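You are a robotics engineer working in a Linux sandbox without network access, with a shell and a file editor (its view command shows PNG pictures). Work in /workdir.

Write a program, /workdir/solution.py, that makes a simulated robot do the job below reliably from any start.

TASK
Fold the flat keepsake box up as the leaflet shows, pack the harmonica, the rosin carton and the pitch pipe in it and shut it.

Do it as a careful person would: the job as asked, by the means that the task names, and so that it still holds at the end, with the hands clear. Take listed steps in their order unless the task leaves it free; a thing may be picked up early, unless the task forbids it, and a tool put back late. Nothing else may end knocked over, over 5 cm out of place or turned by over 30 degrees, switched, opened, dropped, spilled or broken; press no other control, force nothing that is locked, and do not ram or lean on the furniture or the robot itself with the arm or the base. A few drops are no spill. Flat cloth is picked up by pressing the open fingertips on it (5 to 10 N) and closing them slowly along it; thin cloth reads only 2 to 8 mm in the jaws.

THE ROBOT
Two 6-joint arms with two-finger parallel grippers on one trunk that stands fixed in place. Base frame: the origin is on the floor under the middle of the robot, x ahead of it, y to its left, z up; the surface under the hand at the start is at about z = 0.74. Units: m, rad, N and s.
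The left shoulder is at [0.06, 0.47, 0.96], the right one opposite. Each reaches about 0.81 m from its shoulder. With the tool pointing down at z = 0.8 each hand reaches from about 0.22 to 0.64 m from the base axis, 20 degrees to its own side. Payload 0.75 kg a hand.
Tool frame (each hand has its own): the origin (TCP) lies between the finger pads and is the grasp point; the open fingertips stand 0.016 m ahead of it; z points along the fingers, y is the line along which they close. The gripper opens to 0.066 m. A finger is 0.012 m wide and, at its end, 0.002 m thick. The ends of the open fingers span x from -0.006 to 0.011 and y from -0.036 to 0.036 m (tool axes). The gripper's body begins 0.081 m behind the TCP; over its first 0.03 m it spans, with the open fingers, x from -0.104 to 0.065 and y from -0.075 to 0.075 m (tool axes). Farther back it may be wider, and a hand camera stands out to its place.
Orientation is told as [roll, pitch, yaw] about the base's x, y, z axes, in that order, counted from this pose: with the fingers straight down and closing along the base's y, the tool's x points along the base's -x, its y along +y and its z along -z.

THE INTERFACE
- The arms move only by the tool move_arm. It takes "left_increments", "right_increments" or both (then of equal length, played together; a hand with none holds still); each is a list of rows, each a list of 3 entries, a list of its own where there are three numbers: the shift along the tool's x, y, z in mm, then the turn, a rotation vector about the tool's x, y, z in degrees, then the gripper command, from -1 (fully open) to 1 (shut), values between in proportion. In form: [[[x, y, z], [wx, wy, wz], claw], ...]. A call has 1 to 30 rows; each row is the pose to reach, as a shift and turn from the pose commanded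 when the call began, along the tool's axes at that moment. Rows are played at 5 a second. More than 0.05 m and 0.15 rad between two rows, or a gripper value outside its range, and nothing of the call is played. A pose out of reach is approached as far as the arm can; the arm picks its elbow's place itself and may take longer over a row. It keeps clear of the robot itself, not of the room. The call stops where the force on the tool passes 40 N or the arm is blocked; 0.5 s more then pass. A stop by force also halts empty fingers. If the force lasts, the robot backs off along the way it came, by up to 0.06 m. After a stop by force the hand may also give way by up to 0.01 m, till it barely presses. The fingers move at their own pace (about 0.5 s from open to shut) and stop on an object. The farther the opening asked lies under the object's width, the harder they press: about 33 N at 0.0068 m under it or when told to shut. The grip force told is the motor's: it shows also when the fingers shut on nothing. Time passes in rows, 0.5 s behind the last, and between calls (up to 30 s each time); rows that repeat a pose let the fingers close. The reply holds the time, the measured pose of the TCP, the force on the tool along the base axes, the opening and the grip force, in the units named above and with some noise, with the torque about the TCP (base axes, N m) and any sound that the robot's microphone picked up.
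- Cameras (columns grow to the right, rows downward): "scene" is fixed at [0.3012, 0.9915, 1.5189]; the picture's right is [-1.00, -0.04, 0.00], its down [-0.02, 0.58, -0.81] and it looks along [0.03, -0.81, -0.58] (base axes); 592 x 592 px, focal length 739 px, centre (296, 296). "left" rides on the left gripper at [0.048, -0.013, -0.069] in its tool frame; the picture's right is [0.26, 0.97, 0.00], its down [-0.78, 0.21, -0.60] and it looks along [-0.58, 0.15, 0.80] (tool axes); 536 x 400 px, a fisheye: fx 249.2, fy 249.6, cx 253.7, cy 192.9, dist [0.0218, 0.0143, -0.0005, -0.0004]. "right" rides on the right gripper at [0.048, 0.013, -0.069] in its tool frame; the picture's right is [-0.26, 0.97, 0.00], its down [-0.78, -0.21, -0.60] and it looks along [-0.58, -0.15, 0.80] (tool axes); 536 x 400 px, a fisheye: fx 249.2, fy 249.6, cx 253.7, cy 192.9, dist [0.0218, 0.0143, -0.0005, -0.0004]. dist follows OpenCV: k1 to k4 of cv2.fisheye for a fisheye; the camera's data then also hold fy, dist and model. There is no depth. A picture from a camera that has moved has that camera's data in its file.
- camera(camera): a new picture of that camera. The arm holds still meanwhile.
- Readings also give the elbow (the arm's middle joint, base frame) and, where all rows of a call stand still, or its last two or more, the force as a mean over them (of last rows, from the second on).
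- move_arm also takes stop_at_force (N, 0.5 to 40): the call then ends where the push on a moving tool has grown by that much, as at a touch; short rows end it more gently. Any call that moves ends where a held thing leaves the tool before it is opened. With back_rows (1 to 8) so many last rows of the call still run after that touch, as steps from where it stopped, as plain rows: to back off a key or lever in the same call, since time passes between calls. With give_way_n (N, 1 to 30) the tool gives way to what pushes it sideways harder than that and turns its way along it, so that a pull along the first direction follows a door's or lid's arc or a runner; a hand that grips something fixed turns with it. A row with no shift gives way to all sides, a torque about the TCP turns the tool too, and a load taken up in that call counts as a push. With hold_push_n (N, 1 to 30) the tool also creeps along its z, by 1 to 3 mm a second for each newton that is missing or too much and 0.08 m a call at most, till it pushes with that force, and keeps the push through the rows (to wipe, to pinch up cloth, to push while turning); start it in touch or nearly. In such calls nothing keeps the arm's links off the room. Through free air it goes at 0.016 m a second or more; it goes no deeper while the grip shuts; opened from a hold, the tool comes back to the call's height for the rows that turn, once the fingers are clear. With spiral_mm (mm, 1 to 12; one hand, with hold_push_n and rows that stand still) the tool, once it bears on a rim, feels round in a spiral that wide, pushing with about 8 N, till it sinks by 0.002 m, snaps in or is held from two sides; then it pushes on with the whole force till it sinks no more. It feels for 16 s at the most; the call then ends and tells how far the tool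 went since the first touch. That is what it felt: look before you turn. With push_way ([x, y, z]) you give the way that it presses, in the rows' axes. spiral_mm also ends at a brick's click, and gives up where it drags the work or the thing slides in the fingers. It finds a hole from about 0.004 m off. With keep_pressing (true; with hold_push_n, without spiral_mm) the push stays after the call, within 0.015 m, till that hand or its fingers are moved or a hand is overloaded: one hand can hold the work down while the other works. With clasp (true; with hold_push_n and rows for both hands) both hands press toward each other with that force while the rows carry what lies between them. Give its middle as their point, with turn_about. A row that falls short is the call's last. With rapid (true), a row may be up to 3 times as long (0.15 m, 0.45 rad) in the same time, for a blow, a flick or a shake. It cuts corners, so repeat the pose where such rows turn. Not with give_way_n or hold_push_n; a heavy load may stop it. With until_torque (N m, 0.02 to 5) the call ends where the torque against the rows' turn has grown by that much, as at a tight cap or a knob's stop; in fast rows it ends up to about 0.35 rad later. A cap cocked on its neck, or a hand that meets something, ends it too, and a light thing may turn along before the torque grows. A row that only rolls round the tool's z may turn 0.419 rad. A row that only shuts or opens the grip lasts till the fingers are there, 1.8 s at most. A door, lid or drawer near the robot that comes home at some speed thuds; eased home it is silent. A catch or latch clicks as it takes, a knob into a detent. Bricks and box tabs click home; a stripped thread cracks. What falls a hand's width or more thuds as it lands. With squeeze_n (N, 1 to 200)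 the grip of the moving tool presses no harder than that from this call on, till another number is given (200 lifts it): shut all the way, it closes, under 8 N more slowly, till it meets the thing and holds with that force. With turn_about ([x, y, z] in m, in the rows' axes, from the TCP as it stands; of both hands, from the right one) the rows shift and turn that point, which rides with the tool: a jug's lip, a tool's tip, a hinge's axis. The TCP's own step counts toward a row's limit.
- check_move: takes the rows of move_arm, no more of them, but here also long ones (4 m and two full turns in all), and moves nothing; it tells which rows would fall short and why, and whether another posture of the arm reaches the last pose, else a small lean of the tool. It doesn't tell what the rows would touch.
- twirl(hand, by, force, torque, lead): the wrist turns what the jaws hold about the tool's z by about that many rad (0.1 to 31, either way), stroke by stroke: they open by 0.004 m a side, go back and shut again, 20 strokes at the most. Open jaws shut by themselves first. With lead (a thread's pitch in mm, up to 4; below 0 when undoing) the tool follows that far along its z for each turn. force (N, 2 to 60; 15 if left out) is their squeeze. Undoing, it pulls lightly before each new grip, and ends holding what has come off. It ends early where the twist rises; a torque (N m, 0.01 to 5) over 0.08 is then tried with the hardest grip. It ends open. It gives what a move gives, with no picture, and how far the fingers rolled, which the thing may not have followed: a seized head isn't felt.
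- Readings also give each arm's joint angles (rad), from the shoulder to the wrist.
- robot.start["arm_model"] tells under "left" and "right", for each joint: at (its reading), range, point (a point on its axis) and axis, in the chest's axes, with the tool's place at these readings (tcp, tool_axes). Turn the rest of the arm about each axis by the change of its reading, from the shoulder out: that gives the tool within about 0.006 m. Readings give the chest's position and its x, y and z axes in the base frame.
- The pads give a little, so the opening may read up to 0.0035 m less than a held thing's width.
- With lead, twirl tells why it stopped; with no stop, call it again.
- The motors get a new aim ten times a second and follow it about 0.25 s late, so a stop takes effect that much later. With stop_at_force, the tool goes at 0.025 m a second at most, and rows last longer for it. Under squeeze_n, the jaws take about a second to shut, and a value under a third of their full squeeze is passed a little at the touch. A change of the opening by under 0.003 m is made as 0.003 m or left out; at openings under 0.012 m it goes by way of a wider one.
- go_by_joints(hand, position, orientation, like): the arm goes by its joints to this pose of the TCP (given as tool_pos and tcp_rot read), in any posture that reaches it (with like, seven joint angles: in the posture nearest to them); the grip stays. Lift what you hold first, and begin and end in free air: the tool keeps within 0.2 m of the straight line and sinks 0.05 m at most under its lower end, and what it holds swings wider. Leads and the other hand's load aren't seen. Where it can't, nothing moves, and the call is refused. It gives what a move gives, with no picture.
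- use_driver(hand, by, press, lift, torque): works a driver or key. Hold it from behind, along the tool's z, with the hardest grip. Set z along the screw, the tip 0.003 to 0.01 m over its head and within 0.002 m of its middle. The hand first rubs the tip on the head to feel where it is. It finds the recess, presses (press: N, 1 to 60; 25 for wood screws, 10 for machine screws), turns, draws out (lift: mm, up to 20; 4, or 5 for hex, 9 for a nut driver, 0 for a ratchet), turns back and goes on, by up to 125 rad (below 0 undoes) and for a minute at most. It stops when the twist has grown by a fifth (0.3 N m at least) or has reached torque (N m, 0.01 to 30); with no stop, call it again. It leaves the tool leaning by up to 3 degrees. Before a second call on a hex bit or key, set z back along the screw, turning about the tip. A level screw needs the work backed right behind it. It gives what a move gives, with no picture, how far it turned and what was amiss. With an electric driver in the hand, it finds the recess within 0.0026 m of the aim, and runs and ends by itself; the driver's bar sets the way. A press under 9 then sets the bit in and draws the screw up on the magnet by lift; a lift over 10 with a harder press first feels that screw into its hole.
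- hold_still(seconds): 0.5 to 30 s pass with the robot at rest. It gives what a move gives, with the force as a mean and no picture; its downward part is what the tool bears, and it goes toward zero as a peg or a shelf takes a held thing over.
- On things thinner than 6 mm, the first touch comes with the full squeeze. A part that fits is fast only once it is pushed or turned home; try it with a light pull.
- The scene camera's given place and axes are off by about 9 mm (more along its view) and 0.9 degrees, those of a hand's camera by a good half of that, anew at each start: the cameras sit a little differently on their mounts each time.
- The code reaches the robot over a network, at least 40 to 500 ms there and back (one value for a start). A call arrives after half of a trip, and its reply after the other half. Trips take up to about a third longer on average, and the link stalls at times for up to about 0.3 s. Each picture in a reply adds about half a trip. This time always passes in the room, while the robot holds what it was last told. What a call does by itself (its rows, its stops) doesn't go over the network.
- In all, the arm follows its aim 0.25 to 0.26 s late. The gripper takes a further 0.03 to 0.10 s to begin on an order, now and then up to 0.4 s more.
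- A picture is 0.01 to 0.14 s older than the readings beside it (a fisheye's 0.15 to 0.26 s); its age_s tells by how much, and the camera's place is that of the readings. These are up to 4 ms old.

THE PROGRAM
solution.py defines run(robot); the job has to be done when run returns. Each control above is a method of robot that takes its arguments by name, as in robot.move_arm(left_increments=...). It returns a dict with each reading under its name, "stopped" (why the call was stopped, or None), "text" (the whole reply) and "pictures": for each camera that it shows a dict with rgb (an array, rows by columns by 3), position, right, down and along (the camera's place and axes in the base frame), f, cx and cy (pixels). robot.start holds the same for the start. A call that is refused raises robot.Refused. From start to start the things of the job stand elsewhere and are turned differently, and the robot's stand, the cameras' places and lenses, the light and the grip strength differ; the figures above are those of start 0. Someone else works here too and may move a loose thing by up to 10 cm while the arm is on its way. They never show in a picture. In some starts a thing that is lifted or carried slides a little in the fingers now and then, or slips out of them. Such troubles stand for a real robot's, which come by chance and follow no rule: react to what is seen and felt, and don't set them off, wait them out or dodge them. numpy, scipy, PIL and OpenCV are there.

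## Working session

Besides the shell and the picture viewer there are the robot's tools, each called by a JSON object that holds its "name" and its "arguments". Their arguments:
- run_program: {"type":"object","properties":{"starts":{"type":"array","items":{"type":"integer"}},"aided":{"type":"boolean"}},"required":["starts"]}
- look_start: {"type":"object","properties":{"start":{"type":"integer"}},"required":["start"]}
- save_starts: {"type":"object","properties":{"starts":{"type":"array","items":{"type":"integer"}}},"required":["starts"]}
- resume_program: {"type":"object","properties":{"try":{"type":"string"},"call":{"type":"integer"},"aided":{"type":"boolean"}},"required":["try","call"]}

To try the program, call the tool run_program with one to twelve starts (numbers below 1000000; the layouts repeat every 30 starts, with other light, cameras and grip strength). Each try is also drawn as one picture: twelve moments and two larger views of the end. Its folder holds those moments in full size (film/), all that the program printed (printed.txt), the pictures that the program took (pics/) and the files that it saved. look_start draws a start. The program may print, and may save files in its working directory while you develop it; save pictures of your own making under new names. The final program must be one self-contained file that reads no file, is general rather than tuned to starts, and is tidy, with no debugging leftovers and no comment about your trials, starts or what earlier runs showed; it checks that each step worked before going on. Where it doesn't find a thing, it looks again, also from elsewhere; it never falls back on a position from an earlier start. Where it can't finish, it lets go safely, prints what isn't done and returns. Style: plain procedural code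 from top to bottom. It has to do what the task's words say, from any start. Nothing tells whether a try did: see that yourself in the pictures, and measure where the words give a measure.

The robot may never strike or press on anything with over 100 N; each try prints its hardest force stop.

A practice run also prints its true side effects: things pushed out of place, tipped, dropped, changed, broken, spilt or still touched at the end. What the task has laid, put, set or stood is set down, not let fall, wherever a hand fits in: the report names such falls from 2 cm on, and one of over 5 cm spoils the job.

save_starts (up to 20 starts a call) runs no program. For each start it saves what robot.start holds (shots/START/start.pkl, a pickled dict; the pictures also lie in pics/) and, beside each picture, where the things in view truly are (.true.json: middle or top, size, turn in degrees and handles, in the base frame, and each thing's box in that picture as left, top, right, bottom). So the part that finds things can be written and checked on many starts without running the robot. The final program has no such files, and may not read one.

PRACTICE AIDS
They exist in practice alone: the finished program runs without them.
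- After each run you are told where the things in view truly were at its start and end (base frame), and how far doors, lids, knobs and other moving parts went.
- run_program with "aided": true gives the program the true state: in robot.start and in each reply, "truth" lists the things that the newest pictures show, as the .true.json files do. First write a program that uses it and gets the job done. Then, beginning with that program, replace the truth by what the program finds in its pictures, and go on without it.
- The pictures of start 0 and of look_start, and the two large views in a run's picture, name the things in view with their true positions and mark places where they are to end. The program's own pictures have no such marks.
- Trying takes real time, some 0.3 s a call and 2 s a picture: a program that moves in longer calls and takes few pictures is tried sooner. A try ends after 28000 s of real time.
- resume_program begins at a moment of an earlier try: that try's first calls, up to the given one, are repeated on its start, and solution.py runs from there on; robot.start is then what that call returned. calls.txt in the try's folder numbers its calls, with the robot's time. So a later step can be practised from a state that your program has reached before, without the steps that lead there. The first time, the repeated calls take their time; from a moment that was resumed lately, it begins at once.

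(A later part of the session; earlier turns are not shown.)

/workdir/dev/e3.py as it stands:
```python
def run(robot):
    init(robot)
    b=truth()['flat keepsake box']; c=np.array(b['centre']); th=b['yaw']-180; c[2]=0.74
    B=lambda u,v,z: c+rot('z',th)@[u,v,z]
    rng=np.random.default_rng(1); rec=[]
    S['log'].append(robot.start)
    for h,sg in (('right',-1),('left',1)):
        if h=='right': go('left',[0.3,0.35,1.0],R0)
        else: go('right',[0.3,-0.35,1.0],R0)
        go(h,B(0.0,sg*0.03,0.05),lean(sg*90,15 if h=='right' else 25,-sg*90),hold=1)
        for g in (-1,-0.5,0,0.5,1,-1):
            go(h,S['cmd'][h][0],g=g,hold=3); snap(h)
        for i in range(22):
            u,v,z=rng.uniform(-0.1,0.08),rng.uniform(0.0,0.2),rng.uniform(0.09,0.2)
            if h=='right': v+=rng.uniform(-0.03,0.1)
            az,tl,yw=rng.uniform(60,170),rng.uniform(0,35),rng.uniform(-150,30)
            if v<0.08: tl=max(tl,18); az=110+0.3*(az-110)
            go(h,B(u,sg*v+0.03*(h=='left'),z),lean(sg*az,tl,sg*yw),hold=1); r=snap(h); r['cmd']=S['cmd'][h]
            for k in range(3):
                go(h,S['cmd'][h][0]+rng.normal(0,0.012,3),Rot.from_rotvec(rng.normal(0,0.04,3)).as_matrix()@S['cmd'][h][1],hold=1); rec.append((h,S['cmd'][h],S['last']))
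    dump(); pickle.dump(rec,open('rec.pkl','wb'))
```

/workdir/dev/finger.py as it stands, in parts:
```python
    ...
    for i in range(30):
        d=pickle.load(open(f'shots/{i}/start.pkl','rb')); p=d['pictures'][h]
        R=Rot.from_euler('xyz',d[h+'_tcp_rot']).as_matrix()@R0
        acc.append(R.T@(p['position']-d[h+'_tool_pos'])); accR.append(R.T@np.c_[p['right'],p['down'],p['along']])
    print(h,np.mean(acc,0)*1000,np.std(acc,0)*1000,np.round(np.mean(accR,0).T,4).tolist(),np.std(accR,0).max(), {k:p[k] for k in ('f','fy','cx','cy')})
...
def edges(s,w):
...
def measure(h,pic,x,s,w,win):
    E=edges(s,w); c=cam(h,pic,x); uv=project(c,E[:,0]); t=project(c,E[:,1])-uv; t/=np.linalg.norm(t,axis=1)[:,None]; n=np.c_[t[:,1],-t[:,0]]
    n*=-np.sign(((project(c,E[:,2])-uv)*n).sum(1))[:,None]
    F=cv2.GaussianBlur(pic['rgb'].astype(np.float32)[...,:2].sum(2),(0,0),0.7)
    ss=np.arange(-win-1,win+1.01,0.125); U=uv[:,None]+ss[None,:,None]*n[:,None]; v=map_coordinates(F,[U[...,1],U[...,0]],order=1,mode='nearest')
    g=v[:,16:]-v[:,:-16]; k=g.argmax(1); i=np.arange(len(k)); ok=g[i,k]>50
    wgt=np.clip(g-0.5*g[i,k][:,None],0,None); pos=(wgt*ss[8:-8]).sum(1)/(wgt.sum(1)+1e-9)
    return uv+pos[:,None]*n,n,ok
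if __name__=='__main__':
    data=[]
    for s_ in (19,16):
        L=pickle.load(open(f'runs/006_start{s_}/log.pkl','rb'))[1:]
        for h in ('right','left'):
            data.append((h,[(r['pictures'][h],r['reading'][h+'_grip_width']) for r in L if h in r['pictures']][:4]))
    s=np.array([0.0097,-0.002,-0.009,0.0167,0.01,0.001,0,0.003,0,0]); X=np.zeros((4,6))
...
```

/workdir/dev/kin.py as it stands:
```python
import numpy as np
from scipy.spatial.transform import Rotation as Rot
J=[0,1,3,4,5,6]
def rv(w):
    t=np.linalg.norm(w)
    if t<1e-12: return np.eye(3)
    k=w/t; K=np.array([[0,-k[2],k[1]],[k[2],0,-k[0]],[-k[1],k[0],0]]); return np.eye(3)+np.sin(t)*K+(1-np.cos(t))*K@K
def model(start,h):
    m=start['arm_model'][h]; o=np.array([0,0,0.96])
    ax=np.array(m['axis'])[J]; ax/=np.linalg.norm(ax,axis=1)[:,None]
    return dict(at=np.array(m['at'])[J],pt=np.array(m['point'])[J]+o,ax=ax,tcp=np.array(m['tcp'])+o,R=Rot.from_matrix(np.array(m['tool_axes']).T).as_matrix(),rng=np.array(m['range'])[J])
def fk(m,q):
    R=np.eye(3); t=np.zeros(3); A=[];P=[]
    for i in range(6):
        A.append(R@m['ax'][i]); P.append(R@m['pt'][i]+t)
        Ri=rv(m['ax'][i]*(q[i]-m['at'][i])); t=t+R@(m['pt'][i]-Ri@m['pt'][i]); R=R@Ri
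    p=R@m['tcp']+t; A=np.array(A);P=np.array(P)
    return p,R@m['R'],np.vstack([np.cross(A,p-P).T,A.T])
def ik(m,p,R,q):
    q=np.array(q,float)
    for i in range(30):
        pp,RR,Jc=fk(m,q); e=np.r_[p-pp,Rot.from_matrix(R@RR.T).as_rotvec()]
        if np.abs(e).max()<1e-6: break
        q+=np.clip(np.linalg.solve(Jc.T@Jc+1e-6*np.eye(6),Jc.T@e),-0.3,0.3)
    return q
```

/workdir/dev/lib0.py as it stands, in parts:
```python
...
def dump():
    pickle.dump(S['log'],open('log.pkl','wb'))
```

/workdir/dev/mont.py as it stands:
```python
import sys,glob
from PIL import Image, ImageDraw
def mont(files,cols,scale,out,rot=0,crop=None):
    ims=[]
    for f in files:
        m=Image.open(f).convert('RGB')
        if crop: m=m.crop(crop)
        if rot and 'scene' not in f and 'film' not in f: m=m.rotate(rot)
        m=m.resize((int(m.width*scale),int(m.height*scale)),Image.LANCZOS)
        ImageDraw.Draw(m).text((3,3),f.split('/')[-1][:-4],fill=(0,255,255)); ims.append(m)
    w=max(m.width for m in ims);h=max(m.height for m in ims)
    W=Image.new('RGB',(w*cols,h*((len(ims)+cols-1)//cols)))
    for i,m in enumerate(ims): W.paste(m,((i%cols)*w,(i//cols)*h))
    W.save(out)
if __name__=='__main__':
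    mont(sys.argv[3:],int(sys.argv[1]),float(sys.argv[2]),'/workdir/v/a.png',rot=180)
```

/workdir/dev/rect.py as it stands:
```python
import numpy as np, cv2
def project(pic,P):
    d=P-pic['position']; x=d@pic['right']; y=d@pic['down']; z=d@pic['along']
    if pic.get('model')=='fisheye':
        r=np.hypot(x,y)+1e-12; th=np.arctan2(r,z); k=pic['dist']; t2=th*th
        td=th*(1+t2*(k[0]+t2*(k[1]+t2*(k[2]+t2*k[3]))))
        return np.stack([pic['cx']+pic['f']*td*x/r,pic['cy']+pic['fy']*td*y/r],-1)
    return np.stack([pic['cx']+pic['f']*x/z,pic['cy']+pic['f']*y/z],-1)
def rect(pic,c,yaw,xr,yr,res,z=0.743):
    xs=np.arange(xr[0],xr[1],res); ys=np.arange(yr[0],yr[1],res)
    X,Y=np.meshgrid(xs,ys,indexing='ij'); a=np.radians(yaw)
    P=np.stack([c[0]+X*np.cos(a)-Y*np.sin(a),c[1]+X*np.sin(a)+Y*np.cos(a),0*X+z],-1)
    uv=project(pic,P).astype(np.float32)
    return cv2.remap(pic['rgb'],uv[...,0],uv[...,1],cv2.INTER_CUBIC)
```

```bash
cd /workdir; cat > dev/calib.py <<'EOF'
import pickle,sys,json; sys.path.insert(0,'dev')
from rect import *
from kin import *
import io,contextlib
with contextlib.redirect_stdout(io.StringIO()): import finger
from scipy.ndimage import map_coordinates
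from scipy.optimize import least_squares
from PIL import Image
np.set_printoptions(suppress=True,precision=1,linewidth=200)
R0=np.diag([-1.,1,-1])
SH=np.array([11.24,1.47,-16.6,17.29,14.88,1.89,0,4.97,0,0])/1000; SH[:4]-=0.0014
half=np.array([(0.0864,-0.2036),(0.0895,-0.149),(0.0945,-0.1525),(0.132,-0.1525),(0.141,-0.135),(0.141,-0.094),(0.143,-0.093),(0.143,0.093),(0.141,0.094),(0.141,0.135),(0.132,0.152),(0.093,0.152),(0.089,0.154),(0.108,0.165),(0.12,0.18),(0.1295,0.2),(0.1295,0.307),(0.087,0.3225),(0.087,0.33),(0.08,0.332),(0.0695,0.372)])
poly=-np.vstack([half,half[::-1]*[-1,1]])
pts=[];nrm=[]
for a,b in zip(poly,np.roll(poly,-1,0)):
    L=np.linalg.norm(b-a)
    if L<0.035: continue
    for t in np.arange(0.005,L-0.004,0.004): pts.append(a+(b-a)*t/L); nrm.append([(b-a)[1]/L,-(b-a)[0]/L])
for sg in (-1,1):
    for u in np.arange(0.036,0.067,0.003): pts+=[(sg*u,0.092),(sg*u,0.0872)]; nrm+=[(0,-1),(0,1)]
    for v in (0.0886,0.0896,0.0906): pts+=[(sg*0.033,v),(sg*0.0688,v)]; nrm+=[(sg,0),(-sg,0)]
pts=np.array(pts,float);nrm=np.array(nrm,float)
pts[(pts[:,1]>0.2)&(abs(pts[:,0])>0.034)&(abs(pts[:,0])<0.0676),1]+=0.004
def fmask(c,w):
    m=np.zeros((400,536),np.uint8)
    for sg in (-1,1):
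        for H in ([(0,0,16),(10,0,16),(10,2,16),(0,2,16),(-25,6,-54),(20,5,-34),(20,24,-34),(-25,33,-54),(20,33,-54),(20,6,-54)],[(x,y,z) for x,z in ((20,-28),(28,-33),(31,-42),(28,-52),(22,-80),(-25,-80),(-27,-50)) for y in (5,33)]):
            H=(np.array(H)/1000+[0,w/2,0])*[1,sg,1]; t=np.linspace(0,1,7)[:,None,None,None]
            P=(H[:,None]*t+H[None]*(1-t)).reshape(-1,3)
            cv2.fillConvexPoly(m,cv2.convexHull(np.clip(project(c,P),-2000,2000).astype(np.int32)),1)
    yy,xx=np.mgrid[:400,:536]; m[np.hypot(xx-c['cx'],yy-c['cy'])>272]=1; m[[0,-1]]=1; m[:,[0,-1]]=1
    return cv2.dilate(m,np.ones((9,9),np.uint8))
def moved(pic,x):
    R=rv(x[3:]); q=dict(pic); q['position']=pic['position']+x[:3]
    for k in ('right','down','along'): q[k]=R@pic[k]
    return q
def meas(q,mask,P,N,w):
    T=np.cross([0,0,1],N); im=cv2.GaussianBlur(q['rgb'].astype(np.float32),(0,0),0.7); F=im[...,0]+0.5*im[...,1]-im[...,2]
    uv=project(q,P); t=project(q,P+T*1e-3)-uv; t/=np.linalg.norm(t,axis=1)[:,None]
    n=np.c_[t[:,1],-t[:,0]]; n*=np.sign(((project(q,P+N*1e-3)-uv)*n).sum(1))[:,None]
    s=np.arange(-w-1,w+1.01,0.25); U=uv[:,None]+s[None,:,None]*n[:,None]
    v=map_coordinates(F,[U[...,1],U[...,0]],order=1,mode='nearest'); bad=map_coordinates(mask,[U[...,1],U[...,0]],order=0,cval=1)>0
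    g=v[:,:-8]-v[:,8:]; g[bad[:,:-8]|bad[:,8:]]=0; s2=s[4:-4]; k=g.argmax(1); i=np.arange(len(k))
    wg=np.clip(g-0.5*g[i,k][:,None],0,None)*(abs(s2-s2[k][:,None])<2); pos=(wg*s2).sum(1)/(wg.sum(1)+1e-9)
    ok=(g[i,k]>18)&~bad[:,len(s)//2]
    return uv+pos[:,None]*n,n,ok
def mount(h,pics):
    best=None
    for x0 in ([0,0,0],[6,0,0],[-6,0,0],[0,6,0],[0,-6,0],[0,0,8],[0,0,-8],[-5,0,10]):
        x=np.r_[np.array(x0)/1000,0,0,0]
        for win in (20,10,4,3):
            M=[finger.measure(h,p,x,SH,w,win) for p,w in pics]
            r=least_squares(lambda x: np.concatenate([((project(finger.cam(h,p,x),finger.edges(SH,w)[:,0])-m)*n).sum(1)[ok] for (p,w),(m,n,ok) in zip(pics,M)]+[x[:3]/0.02,x[3:]/0.01]),x,loss='cauchy',f_scale=max(win/5,0.5),x_scale=0.001); x=r.x
        sc=(abs(r.fun[:-6])<0.5).sum()
        if best is None or sc>best[0]: best=(sc,x)
    return best[1]
if __name__=='__main__':
  res={}; vis=[]
  for s_ in (19,16):
    L=pickle.load(open(f'runs/006_start{s_}/log.pkl','rb')); st=L[0]; L=L[1:]
    b=[t for t in st['truth'] if t['name']=='flat keepsake box'][0]; Rb=rv(np.array([0,0,np.radians(b['yaw']-180)]))
    P=np.c_[pts,np.full(len(pts),0.0)]@Rb.T+[*b['centre'][:2],0.7425]; N=np.c_[nrm,0*nrm[:,0]]@Rb.T
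    for h in ('right','left'):
        V=[r for r in L if h in r['pictures']]; xm=mount(h,[(r['pictures'][h],r['reading'][h+'_grip_width']) for r in V[:3]])
        c=finger.cam(h,V[0]['pictures'][h],xm); mask=fmask(c,0.066); Rc=np.c_[c['right'],c['down'],c['along']]
        m=model(st,h); views=[]
        for r in V[5:]:
            p=r['pictures'][h]; rd=r['reading']; R=Rot.from_euler('xyz',rd[h+'_tcp_rot']).as_matrix()@R0
            Rn=np.c_[p['right'],p['down'],p['along']]@finger.MOUNT[h][1].T; pn=p['position']-Rn@finger.MOUNT[h][0]
            q=ik(m,pn,Rot.from_matrix(Rn).as_matrix(),np.array(rd[h+'_joint angles'])[J]); views.append((p,q,pn-rd[h+'_tool_pos']))
        print(s_,h,'cam-vs-reading',np.mean([v[2] for v in views],0)*1000,np.std([v[2] for v in views],0)*1000)
        def camof(v,z):
            p,R,_=fk(m,v[1]+z[:6]); Rr=R@rv(z[9:12])@Rc
            return dict(v[0],position=p+R@(z[6:9]+rv(z[9:12])@c['position'])+z[12:15],right=Rr[:,0],down=Rr[:,1],along=Rr[:,2])
        z=np.zeros(15)
        for w in (30,20,12,6,4,3):
            M=[meas(camof(v,z),mask,P,N,w) for v in views]
            f=lambda z: np.concatenate([((project(camof(v,z),P[ok])-mm[ok])*n[ok]).sum(1) for v,(mm,n,ok) in zip(views,M)]+[z[:6]/0.03,z[6:9]/0.005,z[9:12]/0.03,z[12:]/0.005])
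            r=least_squares(f,z,loss='cauchy',f_scale=max(w/5,0.7),x_scale=0.001,max_nfev=12); z=r.x
        print(' dq',np.degrees(z[:6]).round(2),'tool',z[6:9]*1000,np.degrees(z[9:12]),'base',z[12:]*1000,'res px',np.percentile(abs(r.fun),[50,80]),len(r.fun))
        out=[]
        for v in views:
            q0=camof(v,z); x=np.zeros(6)
            for w in (8,4,2):
                mm,n,ok=meas(moved(q0,x),mask,P,N,w)
                r=least_squares(lambda x: np.r_[((project(moved(q0,x),P[ok])-mm[ok])*n[ok]).sum(1),x[:3]/0.005,x[3:]/0.03],x,loss='cauchy',f_scale=0.6,x_scale=0.001); x=r.x
            qq=moved(q0,x); Rt=np.c_[qq['right'],qq['down'],qq['along']]@Rc.T; pt=qq['position']-Rt@c['position']
            R1=np.c_[q0['right'],q0['down'],q0['along']]@Rc.T; p1=q0['position']-R1@c['position']
            out.append((v[1],pt,Rt,pt-p1,x[3:],ok.sum(),np.median(abs(r.fun))))
        print('  resid tcp rms',np.sqrt(np.mean([o[3]**2 for o in out],0))*1000,'rot',np.degrees(np.sqrt(np.mean([o[4]**2 for o in out],0))).round(2),'px',np.median([o[6] for o in out]).round(2))
        res[s_,h]=(m,out)
        im=views[3][0]['rgb'].copy(); im[mask>0]//=2
        for u in project(camof(views[3],z),P): cv2.circle(im,(int(u[0]),int(u[1])),1,(0,255,255),-1)
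        vis.append(im)
  Image.fromarray(np.vstack([np.hstack(vis[:2]),np.hstack(vis[2:])])).save('v/a.png'); pickle.dump(res,open('dev/calres.pkl','wb'))
EOF
time python3 dev/calib.py
```

```text
19 right cam-vs-reading [-0.5  0.1  0. ] [0.2 0.2 0.2]
 dq [-0.7 -0.3  0.2  3.8 -1.3 -2.2] tool [-0.6  0.3 -1.4] [-0.1 -0.3 -0.7] base [ 1.  -5.9 -1.9] res px [0.3 0.6] 3878
  resid tcp rms [1.5 0.8 1.1] rot [0.1 0.3 0.2] px 0.14
19 left cam-vs-reading [0.8 0.1 0.3] [0.1 0.2 0.3]
 dq [-2.3 -0.3 -0.1  5.7  0.3  0.8] tool [-1.3  0.2  0.4] [ 0.  -0.1 -0.8] base [-5.   0.   0.1] res px [0.2 0.5] 4783
  resid tcp rms [0.9 0.6 0.7] rot [0.1 0.3 0.1] px 0.12
16 right cam-vs-reading [-0.1  0.8  0.1] [0.2 0.1 0.2]
 dq [ 0.5 -0.4  0.4 -0.3 -1.4 -0.6] tool [-1.7  0.4 -0.6] [ 0.  -0.  -0.6] base [-0.3 -2.7 -3.1] res px [0.3 0.6] 3526
  resid tcp rms [1.1 0.5 1. ] rot [0.2 0.2 0.1] px 0.13
16 left cam-vs-reading [ 0.3 -0.6  0.2] [0.2 0.2 0.2]
 dq [-0.3  0.3 -0.1  0.7  0.1  0.2] tool [-1.5  0.3  0.1] [ 0.1  0.  -0.2] base [-1.3  0.3  2.2] res px [0.2 0.5] 5238
  resid tcp rms [0.5 0.6 0.5] rot [0.1 0.1 0.1] px 0.15
real	0m28.351s
user	0m37.373s
sys	0m0.291s
```

View /workdir/v/a.png

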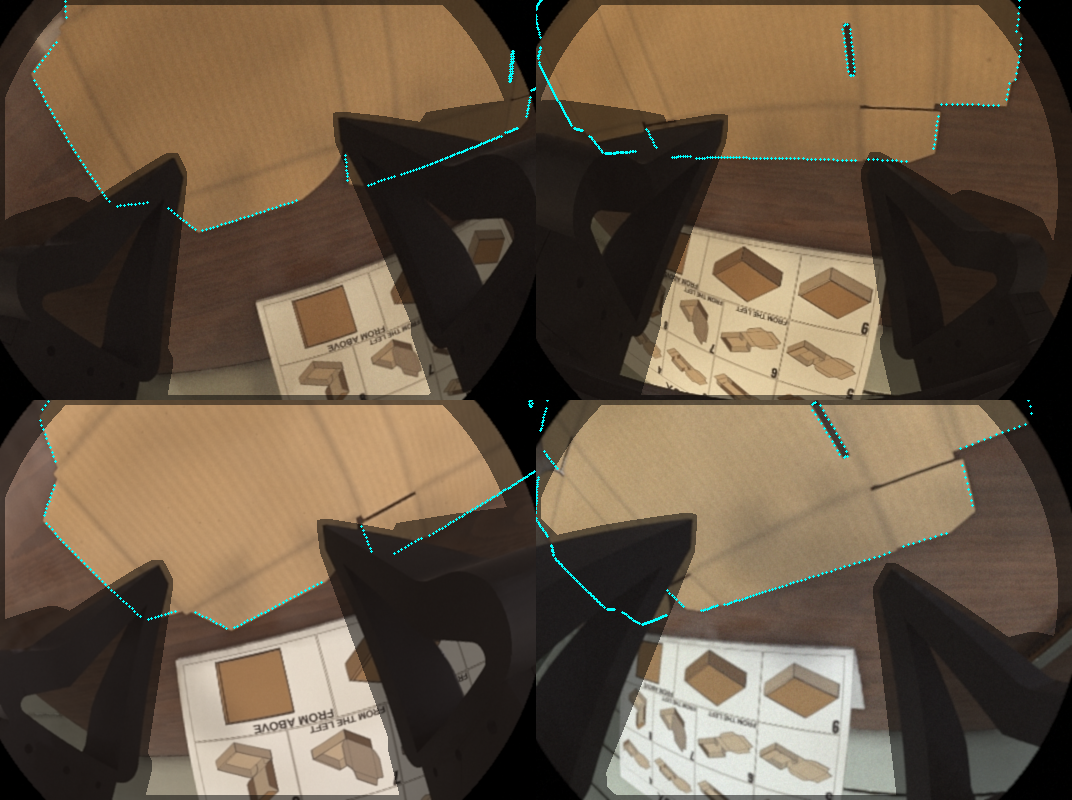

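```bash
cd /workdir; cat > /tmp/t.py <<'EOF'
import sys,pickle; sys.path.insert(0,'dev')
from kin import *
from scipy.optimize import least_squares
np.set_printoptions(suppress=True,precision=1,linewidth=200)
R0=np.diag([-1.,1,-1])
for s in (19,16):
    st=pickle.load(open(f'runs/006_start{s}/log.pkl','rb'))[0]; rec=pickle.load(open(f'runs/006_start{s}/rec.pkl','rb'))
    for hh in ('right','left'):
        m=model(st,hh); Q=[];QC=[];JI=[];C=[];G=[]
        for k,(h,cmd,r) in enumerate([x for x in rec if x[0]==hh]):
            q=ik(m,np.array(r[h+'_tool_pos']),Rot.from_euler('xyz',r[h+'_tcp_rot']).as_matrix()@R0,np.array(r[h+'_joint angles'])[J]); qc=ik(m,*cmd,q); Jc=fk(m,qc)[2]
            Q.append(q);QC.append(qc);JI.append(np.linalg.inv(Jc));C.append(cmd[0]-st[h+'_tool_pos']); G.append(Jc[2])
        Q,QC,JI,C,G=map(np.array,(Q,QC,JI,C,G)); k=np.array([i for i in range(len(Q)) if i%3]); dq=Q[k]-Q[k-1]; mv=abs(dq)>0.004
        def f(z):
            d=np.einsum('nij,nj->ni',JI,np.c_[z[:3]+np.cross(z[3:6],C),np.tile(z[3:6],(len(C),1))])
            e=Q[k]-(QC+d)[k]+np.sign(dq)*z[6:12]-z[12:18]*G[k]
            return np.where(mv,e,0).ravel()
        r=least_squares(lambda z:np.r_[f(z),z[12:]*0.01],np.zeros(18),loss='soft_l1',f_scale=0.002); z=r.x; e=f(z).reshape(-1,6)
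        print(s,hh,'G',z[:3]*1000,z[3:6]*1000,'start rot',st[hh+'_tcp_rot'],'\n   delta',z[6:12]*1000,'sag/lever',z[12:]*1000,'rms',np.sqrt((e**2).sum(0)/mv.sum(0))*1000)
EOF
python3 /tmp/t.py
```

```text
19 right G [ 0.   0.1 10. ] [19.3 -6.   0.2] start rot [-0.016, 0.007, 0.003] 
   delta [ 1.4 13.2  7.   2.6  4.   4.6] sag/lever [ -0.  -25.9 -27.  -18.3  32.5  -2.6] rms [2.5 3.2 3.2 5.  3.2 7.1]
19 left G [0.6 0.6 4.3] [ -0.1 -13.2  -0.3] start rot [0.0, 0.011, 0.0] 
   delta [ 1.4 12.2  6.8  3.4  2.5  3. ] sag/lever [ -0.  -38.1  -5.  -46.1 -37.1  -1.5] rms [2.4 2.5 4.2 4.6 3.7 5.9]
16 right G [-0.9 -1.  10.2] [ 19.5 -10.4  -1.8] start rot [-0.014, 0.007, 0.005] 
   delta [ 2.6 12.3  6.7  3.1  3.3  4.3] sag/lever [  0.  -46.4  -8.4 -48.6  -9.    3.8] rms [2.3 2.9 4.  4.7 4.4 5.7]
16 left G [ 1.4 -1.4  4.3] [ -3.4 -14.7  -0.5] start rot [0.004, 0.012, 0.0] 
   delta [ 2.1 12.8  7.1  2.8  4.1  2.4] sag/lever [ -0.  -25.2 -32.9 -65.3 -15.6  -6.5] rms [3.3 2.5 3.4 5.4 3.7 5.7]
```

```bash
cd /workdir; cat > dev/lib2.py <<'EOF'
import numpy as np, cv2, pickle, json, os, time
from scipy.spatial.transform import Rotation as Rot
np.set_printoptions(suppress=True, precision=1, linewidth=200)
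R0 = np.diag([-1.0, 1.0, -1.0]); J=[0,1,3,4,5,6]; HANDS=('left','right')
DEAD=np.array([2.0,12.6,7.0,3.0,3.5,3.5])/1000; SAG=np.array([0,35,18,40,10,0])/1000
S = {}
def rv(w):
    t=np.linalg.norm(w)
    if t<1e-12: return np.eye(3)
    k=w/t; K=np.array([[0,-k[2],k[1]],[k[2],0,-k[0]],[-k[1],k[0],0]]); return np.eye(3)+np.sin(t)*K+(1-np.cos(t))*K@K
def rot(axis, deg):
    a = {'x':[1,0,0],'y':[0,1,0],'z':[0,0,1]}[axis] if isinstance(axis,str) else np.array(axis)/np.linalg.norm(axis)
    return rv(np.array(a,float)*np.radians(deg))
def logr(R): return Rot.from_matrix(R).as_rotvec()
def lean(az,tilt,yaw): return rot([-np.sin(np.radians(az)),np.cos(np.radians(az)),0],tilt)@rot('z',yaw)@R0
def model(m):
    o=np.array([0,0,0.96]); ax=np.array(m['axis'])[J]; ax/=np.linalg.norm(ax,axis=1)[:,None]
    return dict(at=np.array(m['at'])[J],pt=np.array(m['point'])[J]+o,ax=ax,tcp=np.array(m['tcp'])+o,R=Rot.from_matrix(np.array(m['tool_axes']).T).as_matrix(),rng=np.array(m['range'])[J])
def fk(m,q):
    R=np.eye(3); t=np.zeros(3); A=[];P=[]
    for i in range(6):
        A.append(R@m['ax'][i]); P.append(R@m['pt'][i]+t)
        Ri=rv(m['ax'][i]*(q[i]-m['at'][i])); t=t+R@(m['pt'][i]-Ri@m['pt'][i]); R=R@Ri
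    p=R@m['tcp']+t; A=np.array(A);P=np.array(P)
    return p,R@m['R'],np.vstack([np.cross(A,p-P).T,A.T])
def ik(m,p,R,q):
    q=np.array(q,float)
    for i in range(40):
        pp,RR,Jc=fk(m,q); e=np.r_[p-pp,logr(R@RR.T)]
        if np.abs(e).max()<1e-5: break
        d=np.linalg.solve(Jc.T@Jc+1e-6*np.eye(6),Jc.T@e); q+=d*min(1,0.3/np.abs(d).max())
    return q,np.abs(e).max()<1e-4 and (q>m['rng'][:,0]+0.03).all() and (q<m['rng'][:,1]-0.03).all() and q[2]>0.4
def read_pose(r, h): return np.array(r[h+'_tool_pos'],float), Rot.from_euler('xyz', r[h+'_tcp_rot']).as_matrix() @ R0
CAL={(0.386,'right'):([-0.7,-0.3,0.2,3.8,-1.3,-2.2],[1,-5.9,-1.9],-0.7),(0.386,'left'):([-2.3,-0.3,-0.1,5.7,0.3,0.8],[-5,0,0.1],-0.8),
     (0.344,'right'):([0.5,-0.4,0.4,-0.3,-1.4,-0.6],[-0.3,-2.7,-3.1],-0.6),(0.344,'left'):([-0.3,0.3,-0.1,0.7,0.1,0.2],[-1.3,0.3,2.2],-0.2)}
def init(robot,start):
    S['robot']=robot; S['log']=[]; S['last']=robot.start
    st=pickle.load(open('/workdir/shots/%d/start.pkl'%start,'rb')); key={19:0.386,16:0.344}[start]
    for h in HANDS:
        m=model(st['arm_model'][h]); c=CAL[key,h]
        a=S[h]=dict(m=m,dq=np.radians(c[0]),base=np.array(c[1])/1000,side=np.zeros(6),bias=np.zeros(6),g=-1.0)
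        a['q']=ik(m,*read_pose(robot.start,h),m['at'])[0]; a['qd']=a['q'].copy()
        p=np.array(robot.start[h+'_tool_pos']); a['cmd']=(p+[0,0,0.007],R0.copy()); a['aim']=true_pose(h)
def true_pose(h):
    a=S[h]; p,R,_=fk(a['m'],a['q']+a['dq']); return p+a['base'],R
def interp(a,b,t): return a[0]+(b[0]-a[0])*t, rv(logr(b[1]@a[1].T)*t)@a[1]
def play(paths, free=False, **kw):
    n=max(len(v) for v in paths.values()); plan={}
    for h,v in paths.items():
        a=S[h]; out=[]; q=a['qd']; side=a['side'].copy(); last=a['cmd']
        for p,R,g in list(v)+[v[-1]]*(n-len(v)):
            qn,ok=ik(a['m'],p-a['base'],R,q+a['dq']); qn=qn-a['dq']
            if not ok: raise Exception('unreachable %s %s %s'%(h,p*1000,qn))
            side=np.clip(side+(qn-q)/0.0007,-1,1); q=qn
            pc,Rc,_=fk(a['m'],q+side*DEAD+SAG*fk(a['m'],q)[2][2]+a['bias']); out.append((pc,Rc,g,q,side,(p,R)))
        plan[h]=out
    for i in range(0,n,30):
        args={}
        for h,v in plan.items():
            p0,Rr=S[h]['cmd']
            args[h+'_increments']=[[(Rr.T@(x[0]-p0)*1000).tolist(), np.degrees(logr(Rr.T@x[1])).tolist(), float(x[2])] for x in v[i:i+30]]
        r=S['robot'].move_arm(**args,**kw); S['last']=r
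        for h in HANDS: S[h]['q']=ik(S[h]['m'],*read_pose(r,h),np.array(r[h+'_joint angles'])[J])[0]
        for h,v in plan.items():
            x=v[i:i+30][-1]; S[h].update(cmd=x[:2],g=x[2],qd=x[3],side=x[4],aim=x[5])
        if r['stopped']:
            print('STOPPED',r['stopped'])
            for h in plan: S[h].update(cmd=read_pose(r,h),qd=S[h]['q'].copy(),aim=true_pose(h))
            break
    if 'sound' in r['text']: print([l for l in r['text'].split('\n') if 'sound' in l])
    if free:
        for h in plan:
            a=S[h]; a['bias']+=np.where(abs(a['side'])>0.99,a['qd']-a['q'],0)*0.8; a['qd']=a['q'].copy()
    return r
def line(a,b,g,step=0.025,turn=0.1):
    n=int(np.ceil(max(np.linalg.norm(b[0]-a[0])/step, np.linalg.norm(logr(b[1]@a[1].T))/turn,1)))
    return [interp(a,b,(i+1)/n)+(g,) for i in range(n)]
TIP=np.array([0.0037,0,0.016])
def path(h,ways,g=None,tip=TIP,step=0.025):
    a=S[h]; cur=(a['aim'][0]+a['aim'][1]@tip,a['aim'][1]); out=[]; g=a['g'] if g is None else g
    for w in ways:
        nxt=(np.array(w[0],float),cur[1] if w[1] is None else w[1]); g=w[2] if len(w)>2 else g
        out+=line(cur,nxt,g,step); cur=nxt
    return [(p-R@tip,R,g) for p,R,g in out]
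def go(h,p,R=None,g=None,tip=TIP,step=0.025,hold=0,free=False,**kw):
    pa=path(h,[(p,R)],g,tip,step); return play({h:pa+[pa[-1]]*hold},free,**kw)
def settle(h,n=2):
    for i in range(n): play({h:[S[h]['aim']+(S[h]['g'],)]*2},True)
def show(h,tag=''):
    p,R=true_pose(h); a=S[h]; r=S['last']
    print(tag,h[0],'err',(p-a['aim'][0])*1000,np.degrees(logr(R@a['aim'][1].T)),'F',r[h+'_ft_force'],'w',r[h+'_grip_width'])
def truth(r=None):
    return {x['name'].replace('flat keepsake box ',''):x for x in (r or S['last']).get('truth',[])}
def snap(c):
    r=S['robot'].camera(camera=c); r['reading']=S['last']; r['true']={h:true_pose(h) for h in HANDS}; S['log'].append(r); return r
def angles(r=None):
    t=truth(r); b=t.get('flat keepsake box',{})
    return ' '.join('%s=%.0f'%(''.join(w[0] for w in k.split()) if ' ' in k else k,v['now']) for k,v in sorted(t.items()) if abs(v.get('now',0))>0.5)+' | %s %s %s'%(b.get('centre'),b.get('yaw'),b.get('tilt'))
def dump(): pickle.dump(S['log'],open('log.pkl','wb'))
EOF
cat > dev/e4.py <<'EOF'
def run(robot):
    init(robot,19)
    b=truth()['flat keepsake box']; c=np.array(b['centre']); th=b['yaw']-180; c[2]=0.74
    B=lambda u,v,z: c+rot('z',th)@[u,v,z]
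    far=np.array([0.0037,-0.033,0.016]); RR=lean(-90+th,12,90+th)
    go('right',B(0.149,-0.05,0.1),RR,tip=far,free=True); show('right')
    go('left',B(-0.04,0.07,0.03),lean(110,25,-90),g=1,free=True); show('left'); settle('left',1); show('left')
    go('left',B(-0.04,0.07,-0.008),step=0.01); show('left')
    go('right',B(0.149,-0.05,0.01),tip=far,free=True); show('right'); settle('right',1); show('right')
    go('right',B(0.149,-0.05,-0.002),tip=far,step=0.004); show('right'); snap('right')
    go('right',B(0.141,-0.05,-0.001),tip=far,step=0.003); show('right'); print(angles(snap('right')))
    for a in (5,10,20,30,45,60,90):
        go('right',B(0.0915+0.0495*np.cos(np.radians(a)),-0.05,-0.001+0.0495*np.sin(np.radians(a))),tip=far,step=0.003); show('right',a); print(angles(snap('right')))
    go('right',B(0.16,-0.05,0.04),tip=far,step=0.006); print(angles(snap('right')))
    robot.hold_still(seconds=5); print(angles(snap('scene')))
    dump()
EOF
cat dev/lib2.py dev/e4.py > solution.py
```

```text
(no output)
```

{"name": "run_program", "arguments": {"starts": [19], "aided": true}}

```text
start 19: the program ran to its end; ended at 40 s after 28 calls; force stops 0; side effects: flat box is still touched; picture: runs/007_start19/film.png
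truly, at the start (base frame, m): flat keepsake box middle [0.386, -0.026, 0.741], turned 179.0 degrees; harmonica middle [0.341, 0.387, 0.749], turned -59.0 degrees; flat keepsake box inside top [0.386, -0.027, 0.743], turned 179.0 degrees; rosin carton middle [0.276, 0.246, 0.749], turned -162.0 degrees; pitch pipe middle [0.443, 0.278, 0.748], turned 76.0 degrees; flat keepsake box right side middle [0.269, -0.023, 0.741], turned to 0.0 degrees (shut 90.0, open 0.0); flat keepsake box right front ear middle [0.272, 0.1, 0.741], turned to -0.0 degrees (shut 90.0, open 0.0); flat keepsake box front wall middle [0.389, 0.097, 0.741], turned to -0.0 degrees (shut 90.0, open 0.0); flat keepsake box wall top middle [0.39, 0.125, 0.741], turned to -0.0 degrees (shut 90.0, open 0.0); flat keepsake box inner wall middle [0.39, 0.154, 0.741], turned to 0.0 degrees (shut 90.0, open 0.0); flat keepsake box right back ear middle [0.266, -0.144, 0.741], turned to 0.0 degrees (shut 90.0, open 0.0); flat keepsake box back wall middle [0.383, -0.148, 0.741], turned to -0.0 degrees (shut 90.0, open 0.0); flat keepsake box left side middle [0.503, -0.029, 0.741], turned to 0.0 degrees (shut 90.0, open 0.0); flat keepsake box left front ear middle [0.506, 0.094, 0.741], turned to -0.0 degrees (shut 90.0, open 0.0); flat keepsake box left back ear middle [0.5, -0.15, 0.741], turned to 0.0 degrees (shut 90.0, open 0.0); flat keepsake box right lid wing middle [0.272, -0.265, 0.741], turned to 0.0 degrees (shut 90.0, open 0.0)
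truly, at the end (base frame, m): flat keepsake box middle [0.392, -0.035, 0.741], turned 178.0 degrees; harmonica middle [0.341, 0.387, 0.749], turned -59.0 degrees; flat keepsake box inside top [0.392, -0.036, 0.743], turned 178.0 degrees; rosin carton middle [0.276, 0.246, 0.749], turned -162.0 degrees; pitch pipe middle [0.443, 0.278, 0.748], turned 76.0 degrees; flat keepsake box front wall middle [0.395, 0.088, 0.742], turned to 0.0 degrees (shut 90.0, open 0.0); flat keepsake box left side middle [0.509, -0.038, 0.741], turned to -0.0 degrees (shut 90.0, open 0.0); flat keepsake box wall top middle [0.396, 0.117, 0.742], turned to -0.0 degrees (shut 90.0, open 0.0); flat keepsake box right front ear middle [0.278, 0.091, 0.742], turned to 0.0 degrees (shut 90.0, open 0.0); flat keepsake box left back ear middle [0.506, -0.159, 0.742], turned to 0.0 degrees (shut 90.0, open 0.0); flat keepsake box right side middle [0.275, -0.031, 0.742], turned to 0.0 degrees (shut 90.0, open 0.0); flat keepsake box inner wall middle [0.397, 0.145, 0.742], turned to -0.0 degrees (shut 90.0, open 0.0); flat keepsake box back wall middle [0.389, -0.157, 0.741], turned to 0.0 degrees (shut 90.0, open 0.0); flat keepsake box left front ear middle [0.512, 0.085, 0.742], turned to 0.0 degrees (shut 90.0, open 0.0); flat keepsake box left lid wing middle [0.492, -0.28, 0.742], turned to 0.0 degrees (shut 90.0, open 0.0); flat keepsake box right back ear middle [0.272, -0.153, 0.742], turned to 0.0 degrees (shut 90.0, open 0.0)
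truly, parts that move: flat keepsake box right side turns from 90 (shut) to 0 (open) degrees: 0 at the start, 0 to 0 on the way, 0 at the end; flat keepsake box right front ear turns from 90 (shut) to 0 (open) degrees: -0 at the start, -0 to -0 on the way, 0 at the end; flat keepsake box front wall turns from 90 (shut) to 0 (open) degrees: -0 at the start, -0 to -0 on the way, 0 at the end; flat keepsake box wall top turns from 90 (shut) to 0 (open) degrees: -0 at the start, -0 to -0 on the way, -0 at the end; flat keepsake box inner wall turns from 90 (shut) to 0 (open) degrees: 0 at the start, 0 to 0 on the way, -0 at the end; flat keepsake box right back ear turns from 90 (shut) to 0 (open) degrees: 0 at the start, 0 to 0 on the way, 0 at the end; flat keepsake box back wall turns from 90 (shut) to 0 (open) degrees: -0 at the start, -0 to -0 on the way, 0 at the end; flat keepsake box left side turns from 90 (shut) to 0 (open) degrees: 0 at the start, 0 to 0 on the way, -0 at the end
 r err [2.1 1.1 4.7] [ 0.4 -0.  -0.2] F [-15.8, -13.0, -1.2] w 0.066
 l err [ 0.7  0.  -0.2] [-0.  -0.4 -0.3] F [-4.7, 7.2, 3.8] w 0.0
 l err [ 0.4 -2.5  1.4] [-0.4  0.3  0.1] F [-6.4, 6.5, 3.1] w 0.0
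 l err [ 5.9 -5.8 13.6] [-1.3 -1.3 -0.2] F [-7.3, 12.2, 24.2] w 0.0
 r err [-2.5 -0.2  0.6] [-0.2 -0.2  0.4] F [1.8, 1.1, 3.7] w 0.066
 r err [-0.3  0.6 -0.4] [0.1 0.1 0. ] F [-14.8, -12.3, 2.4] w 0.066
 r err [ 0.3 -0.7  4.6] [-0.2  0.1  0.2] F [-15.5, -13.7, 12.3] w 0.066
 r err [ 6.3 -2.2  3.8] [ 0.3 -0.4 -0.7] F [16.6, 12.9, -1.7] w 0.0656
 | [0.391, -0.034, 0.741] 179.0 0
5 r err [ 2.5 -3.3 -0.4] [ 0.1 -0.1 -0.6] F [17.1, 13.0, -4.6] w 0.0658
 | [0.391, -0.034, 0.741] 178.0 0
10 r err [-2.5 -2.6 -4.5] [-0.8  0.6  0.1] F [-0.8, -0.5, -6.1] w 0.066
 | [0.391, -0.034, 0.741] 178.0 0
20 r err [-1.2 -1.2 -6.3] [-0.8  0.6  0.2] F [10.9, 9.3, -6.7] w 0.066
 | [0.392, -0.034, 0.741] 178.0 0
30 r err [-0.7 -0.4 -4.8] [-0.7  0.5  0.2] F [16.1, 13.2, -7.7] w 0.066
 | [0.392, -0.034, 0.741] 178.0 0
45 r err [ 0.7 -1.7 -4.8] [-0.3  0.2  0.2] F [15.7, 13.9, -5.7] w 0.066
 | [0.392, -0.034, 0.741] 178.0 0
60 r err [ 0.  -1.6 -4.9] [-0.3  0.4  0.2] F [15.3, 14.1, -6.4] w 0.066
 | [0.392, -0.034, 0.741] 178.0 0
90 r err [ 0.8 -1.4 -2.9] [-0.3  0.3 -0.1] F [12.8, 12.5, -5.5] w 0.066
 | [0.392, -0.034, 0.741] 178.0 0
 | [0.392, -0.034, 0.741] 178.0 0
 | [0.392, -0.035, 0.741] 178.0 0
```

```bash
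cd /workdir; python3 dev/mont.py 3 1.0 $(ls runs/007_start19/pics/*right.png | sed -n '2,6p') $(ls runs/007_start19/pics/*scene.png | tail -1)
```

```text
(no output)
```

View /workdir/v/a.png

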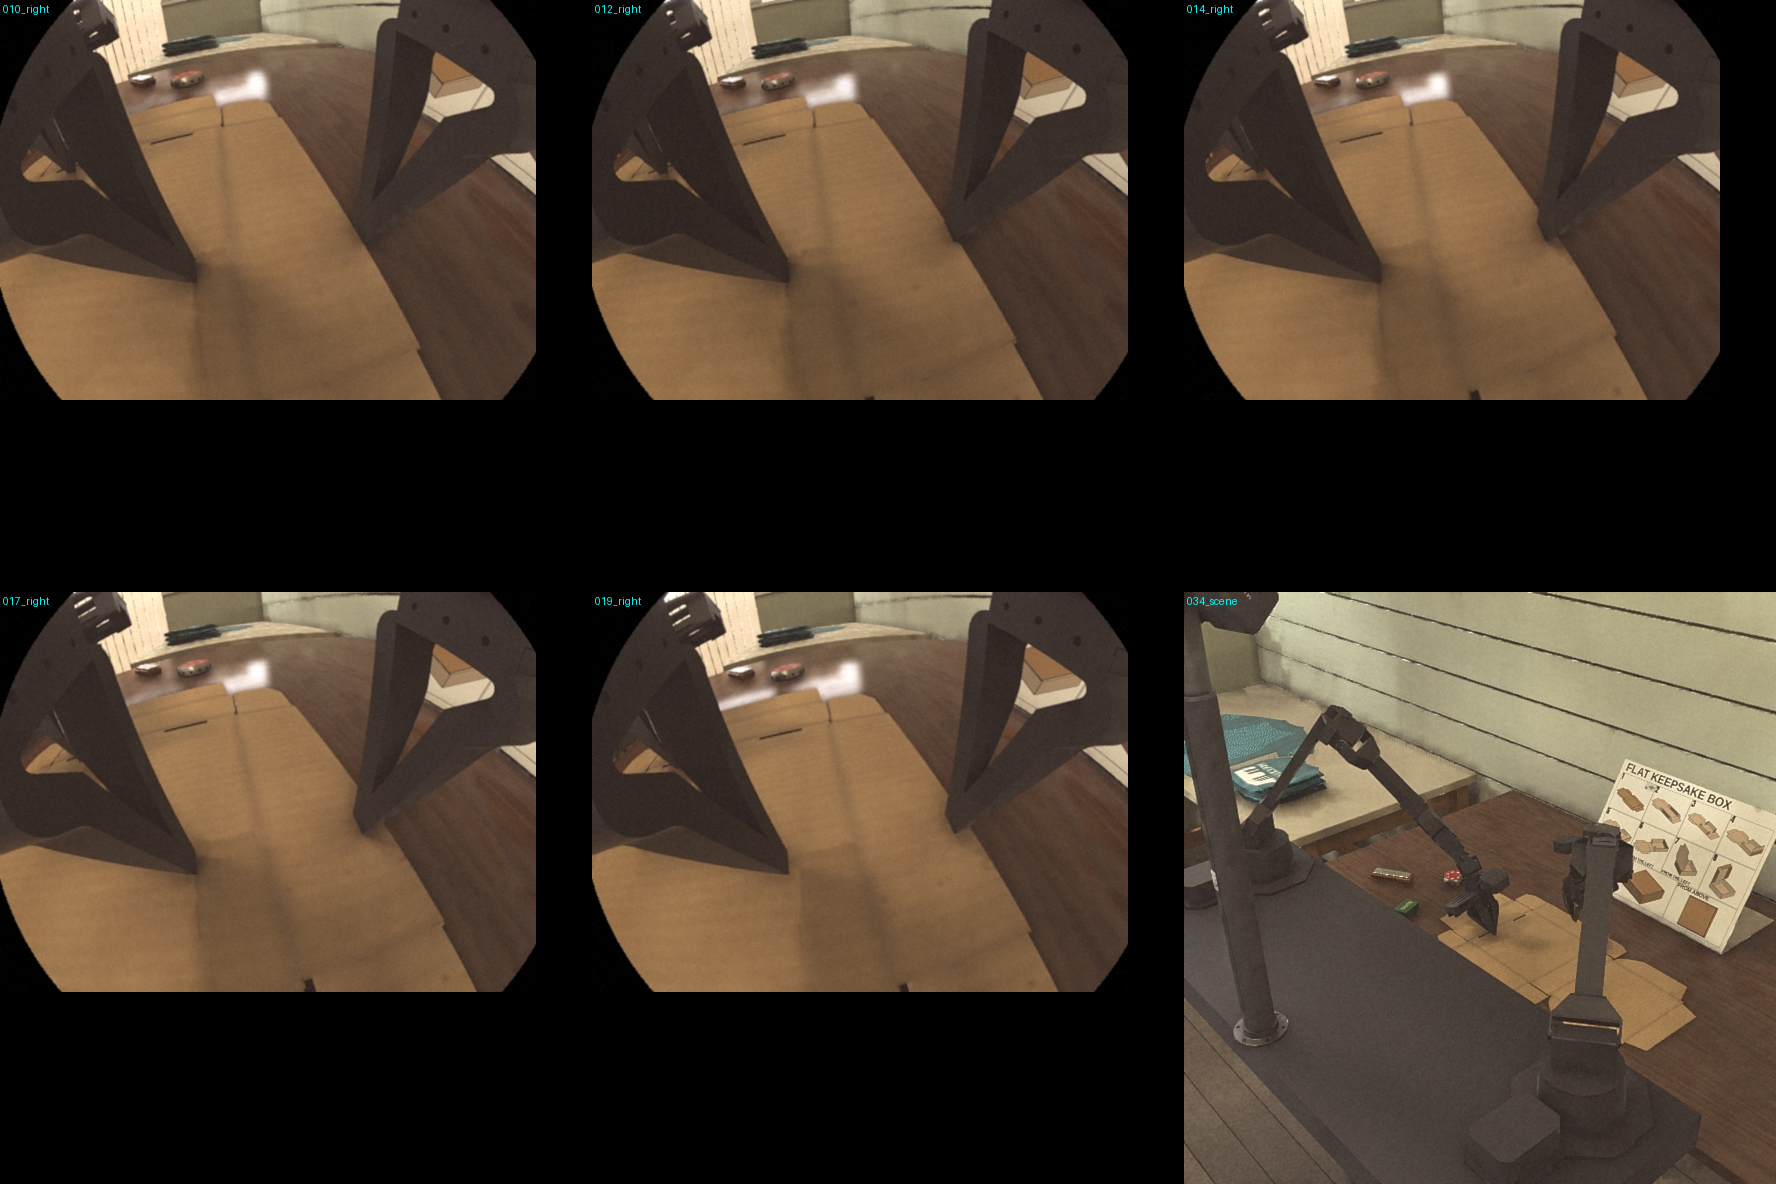

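```bash
cd /workdir; cat > dev/e5.py <<'EOF'
def run(robot):
    init(robot,19)
    h='right'; a=S[h]; rec=[]
    go('left',[0.3,0.35,1.0],R0)
    for P,R in (([0.3,-0.45,0.74],lean(0,0,0)),([0.55,-0.28,0.74],lean(-140,20,40))):
        P=np.array(P)
        go(h,P+[0,0,0.1],R,g=1,free=True); go(h,P+[0,0,0.02],free=True); settle(h,1)
        d=P-[0.06,-0.47,0.74]; d/=np.linalg.norm(d); t=np.cross([0,0,1],d)
        for z in (0.004,0,-0.004,-0.008,-0.012,-0.016):
            r=go(h,P+[0,0,z],step=0.004,hold=3); rec.append((a['cmd'],r))
        for o in (4,8,12,16,8,0,-4,-8,-12,-16,0):
            r=go(h,P+[0,0,-0.016]+t*o/1000,step=0.004,hold=3); rec.append((a['cmd'],r))
        go(h,P+[0,0,0.1])
    pickle.dump(rec,open('rec.pkl','wb'))
EOF
cat dev/lib2.py dev/e5.py > solution.py
```

```text
(no output)
```

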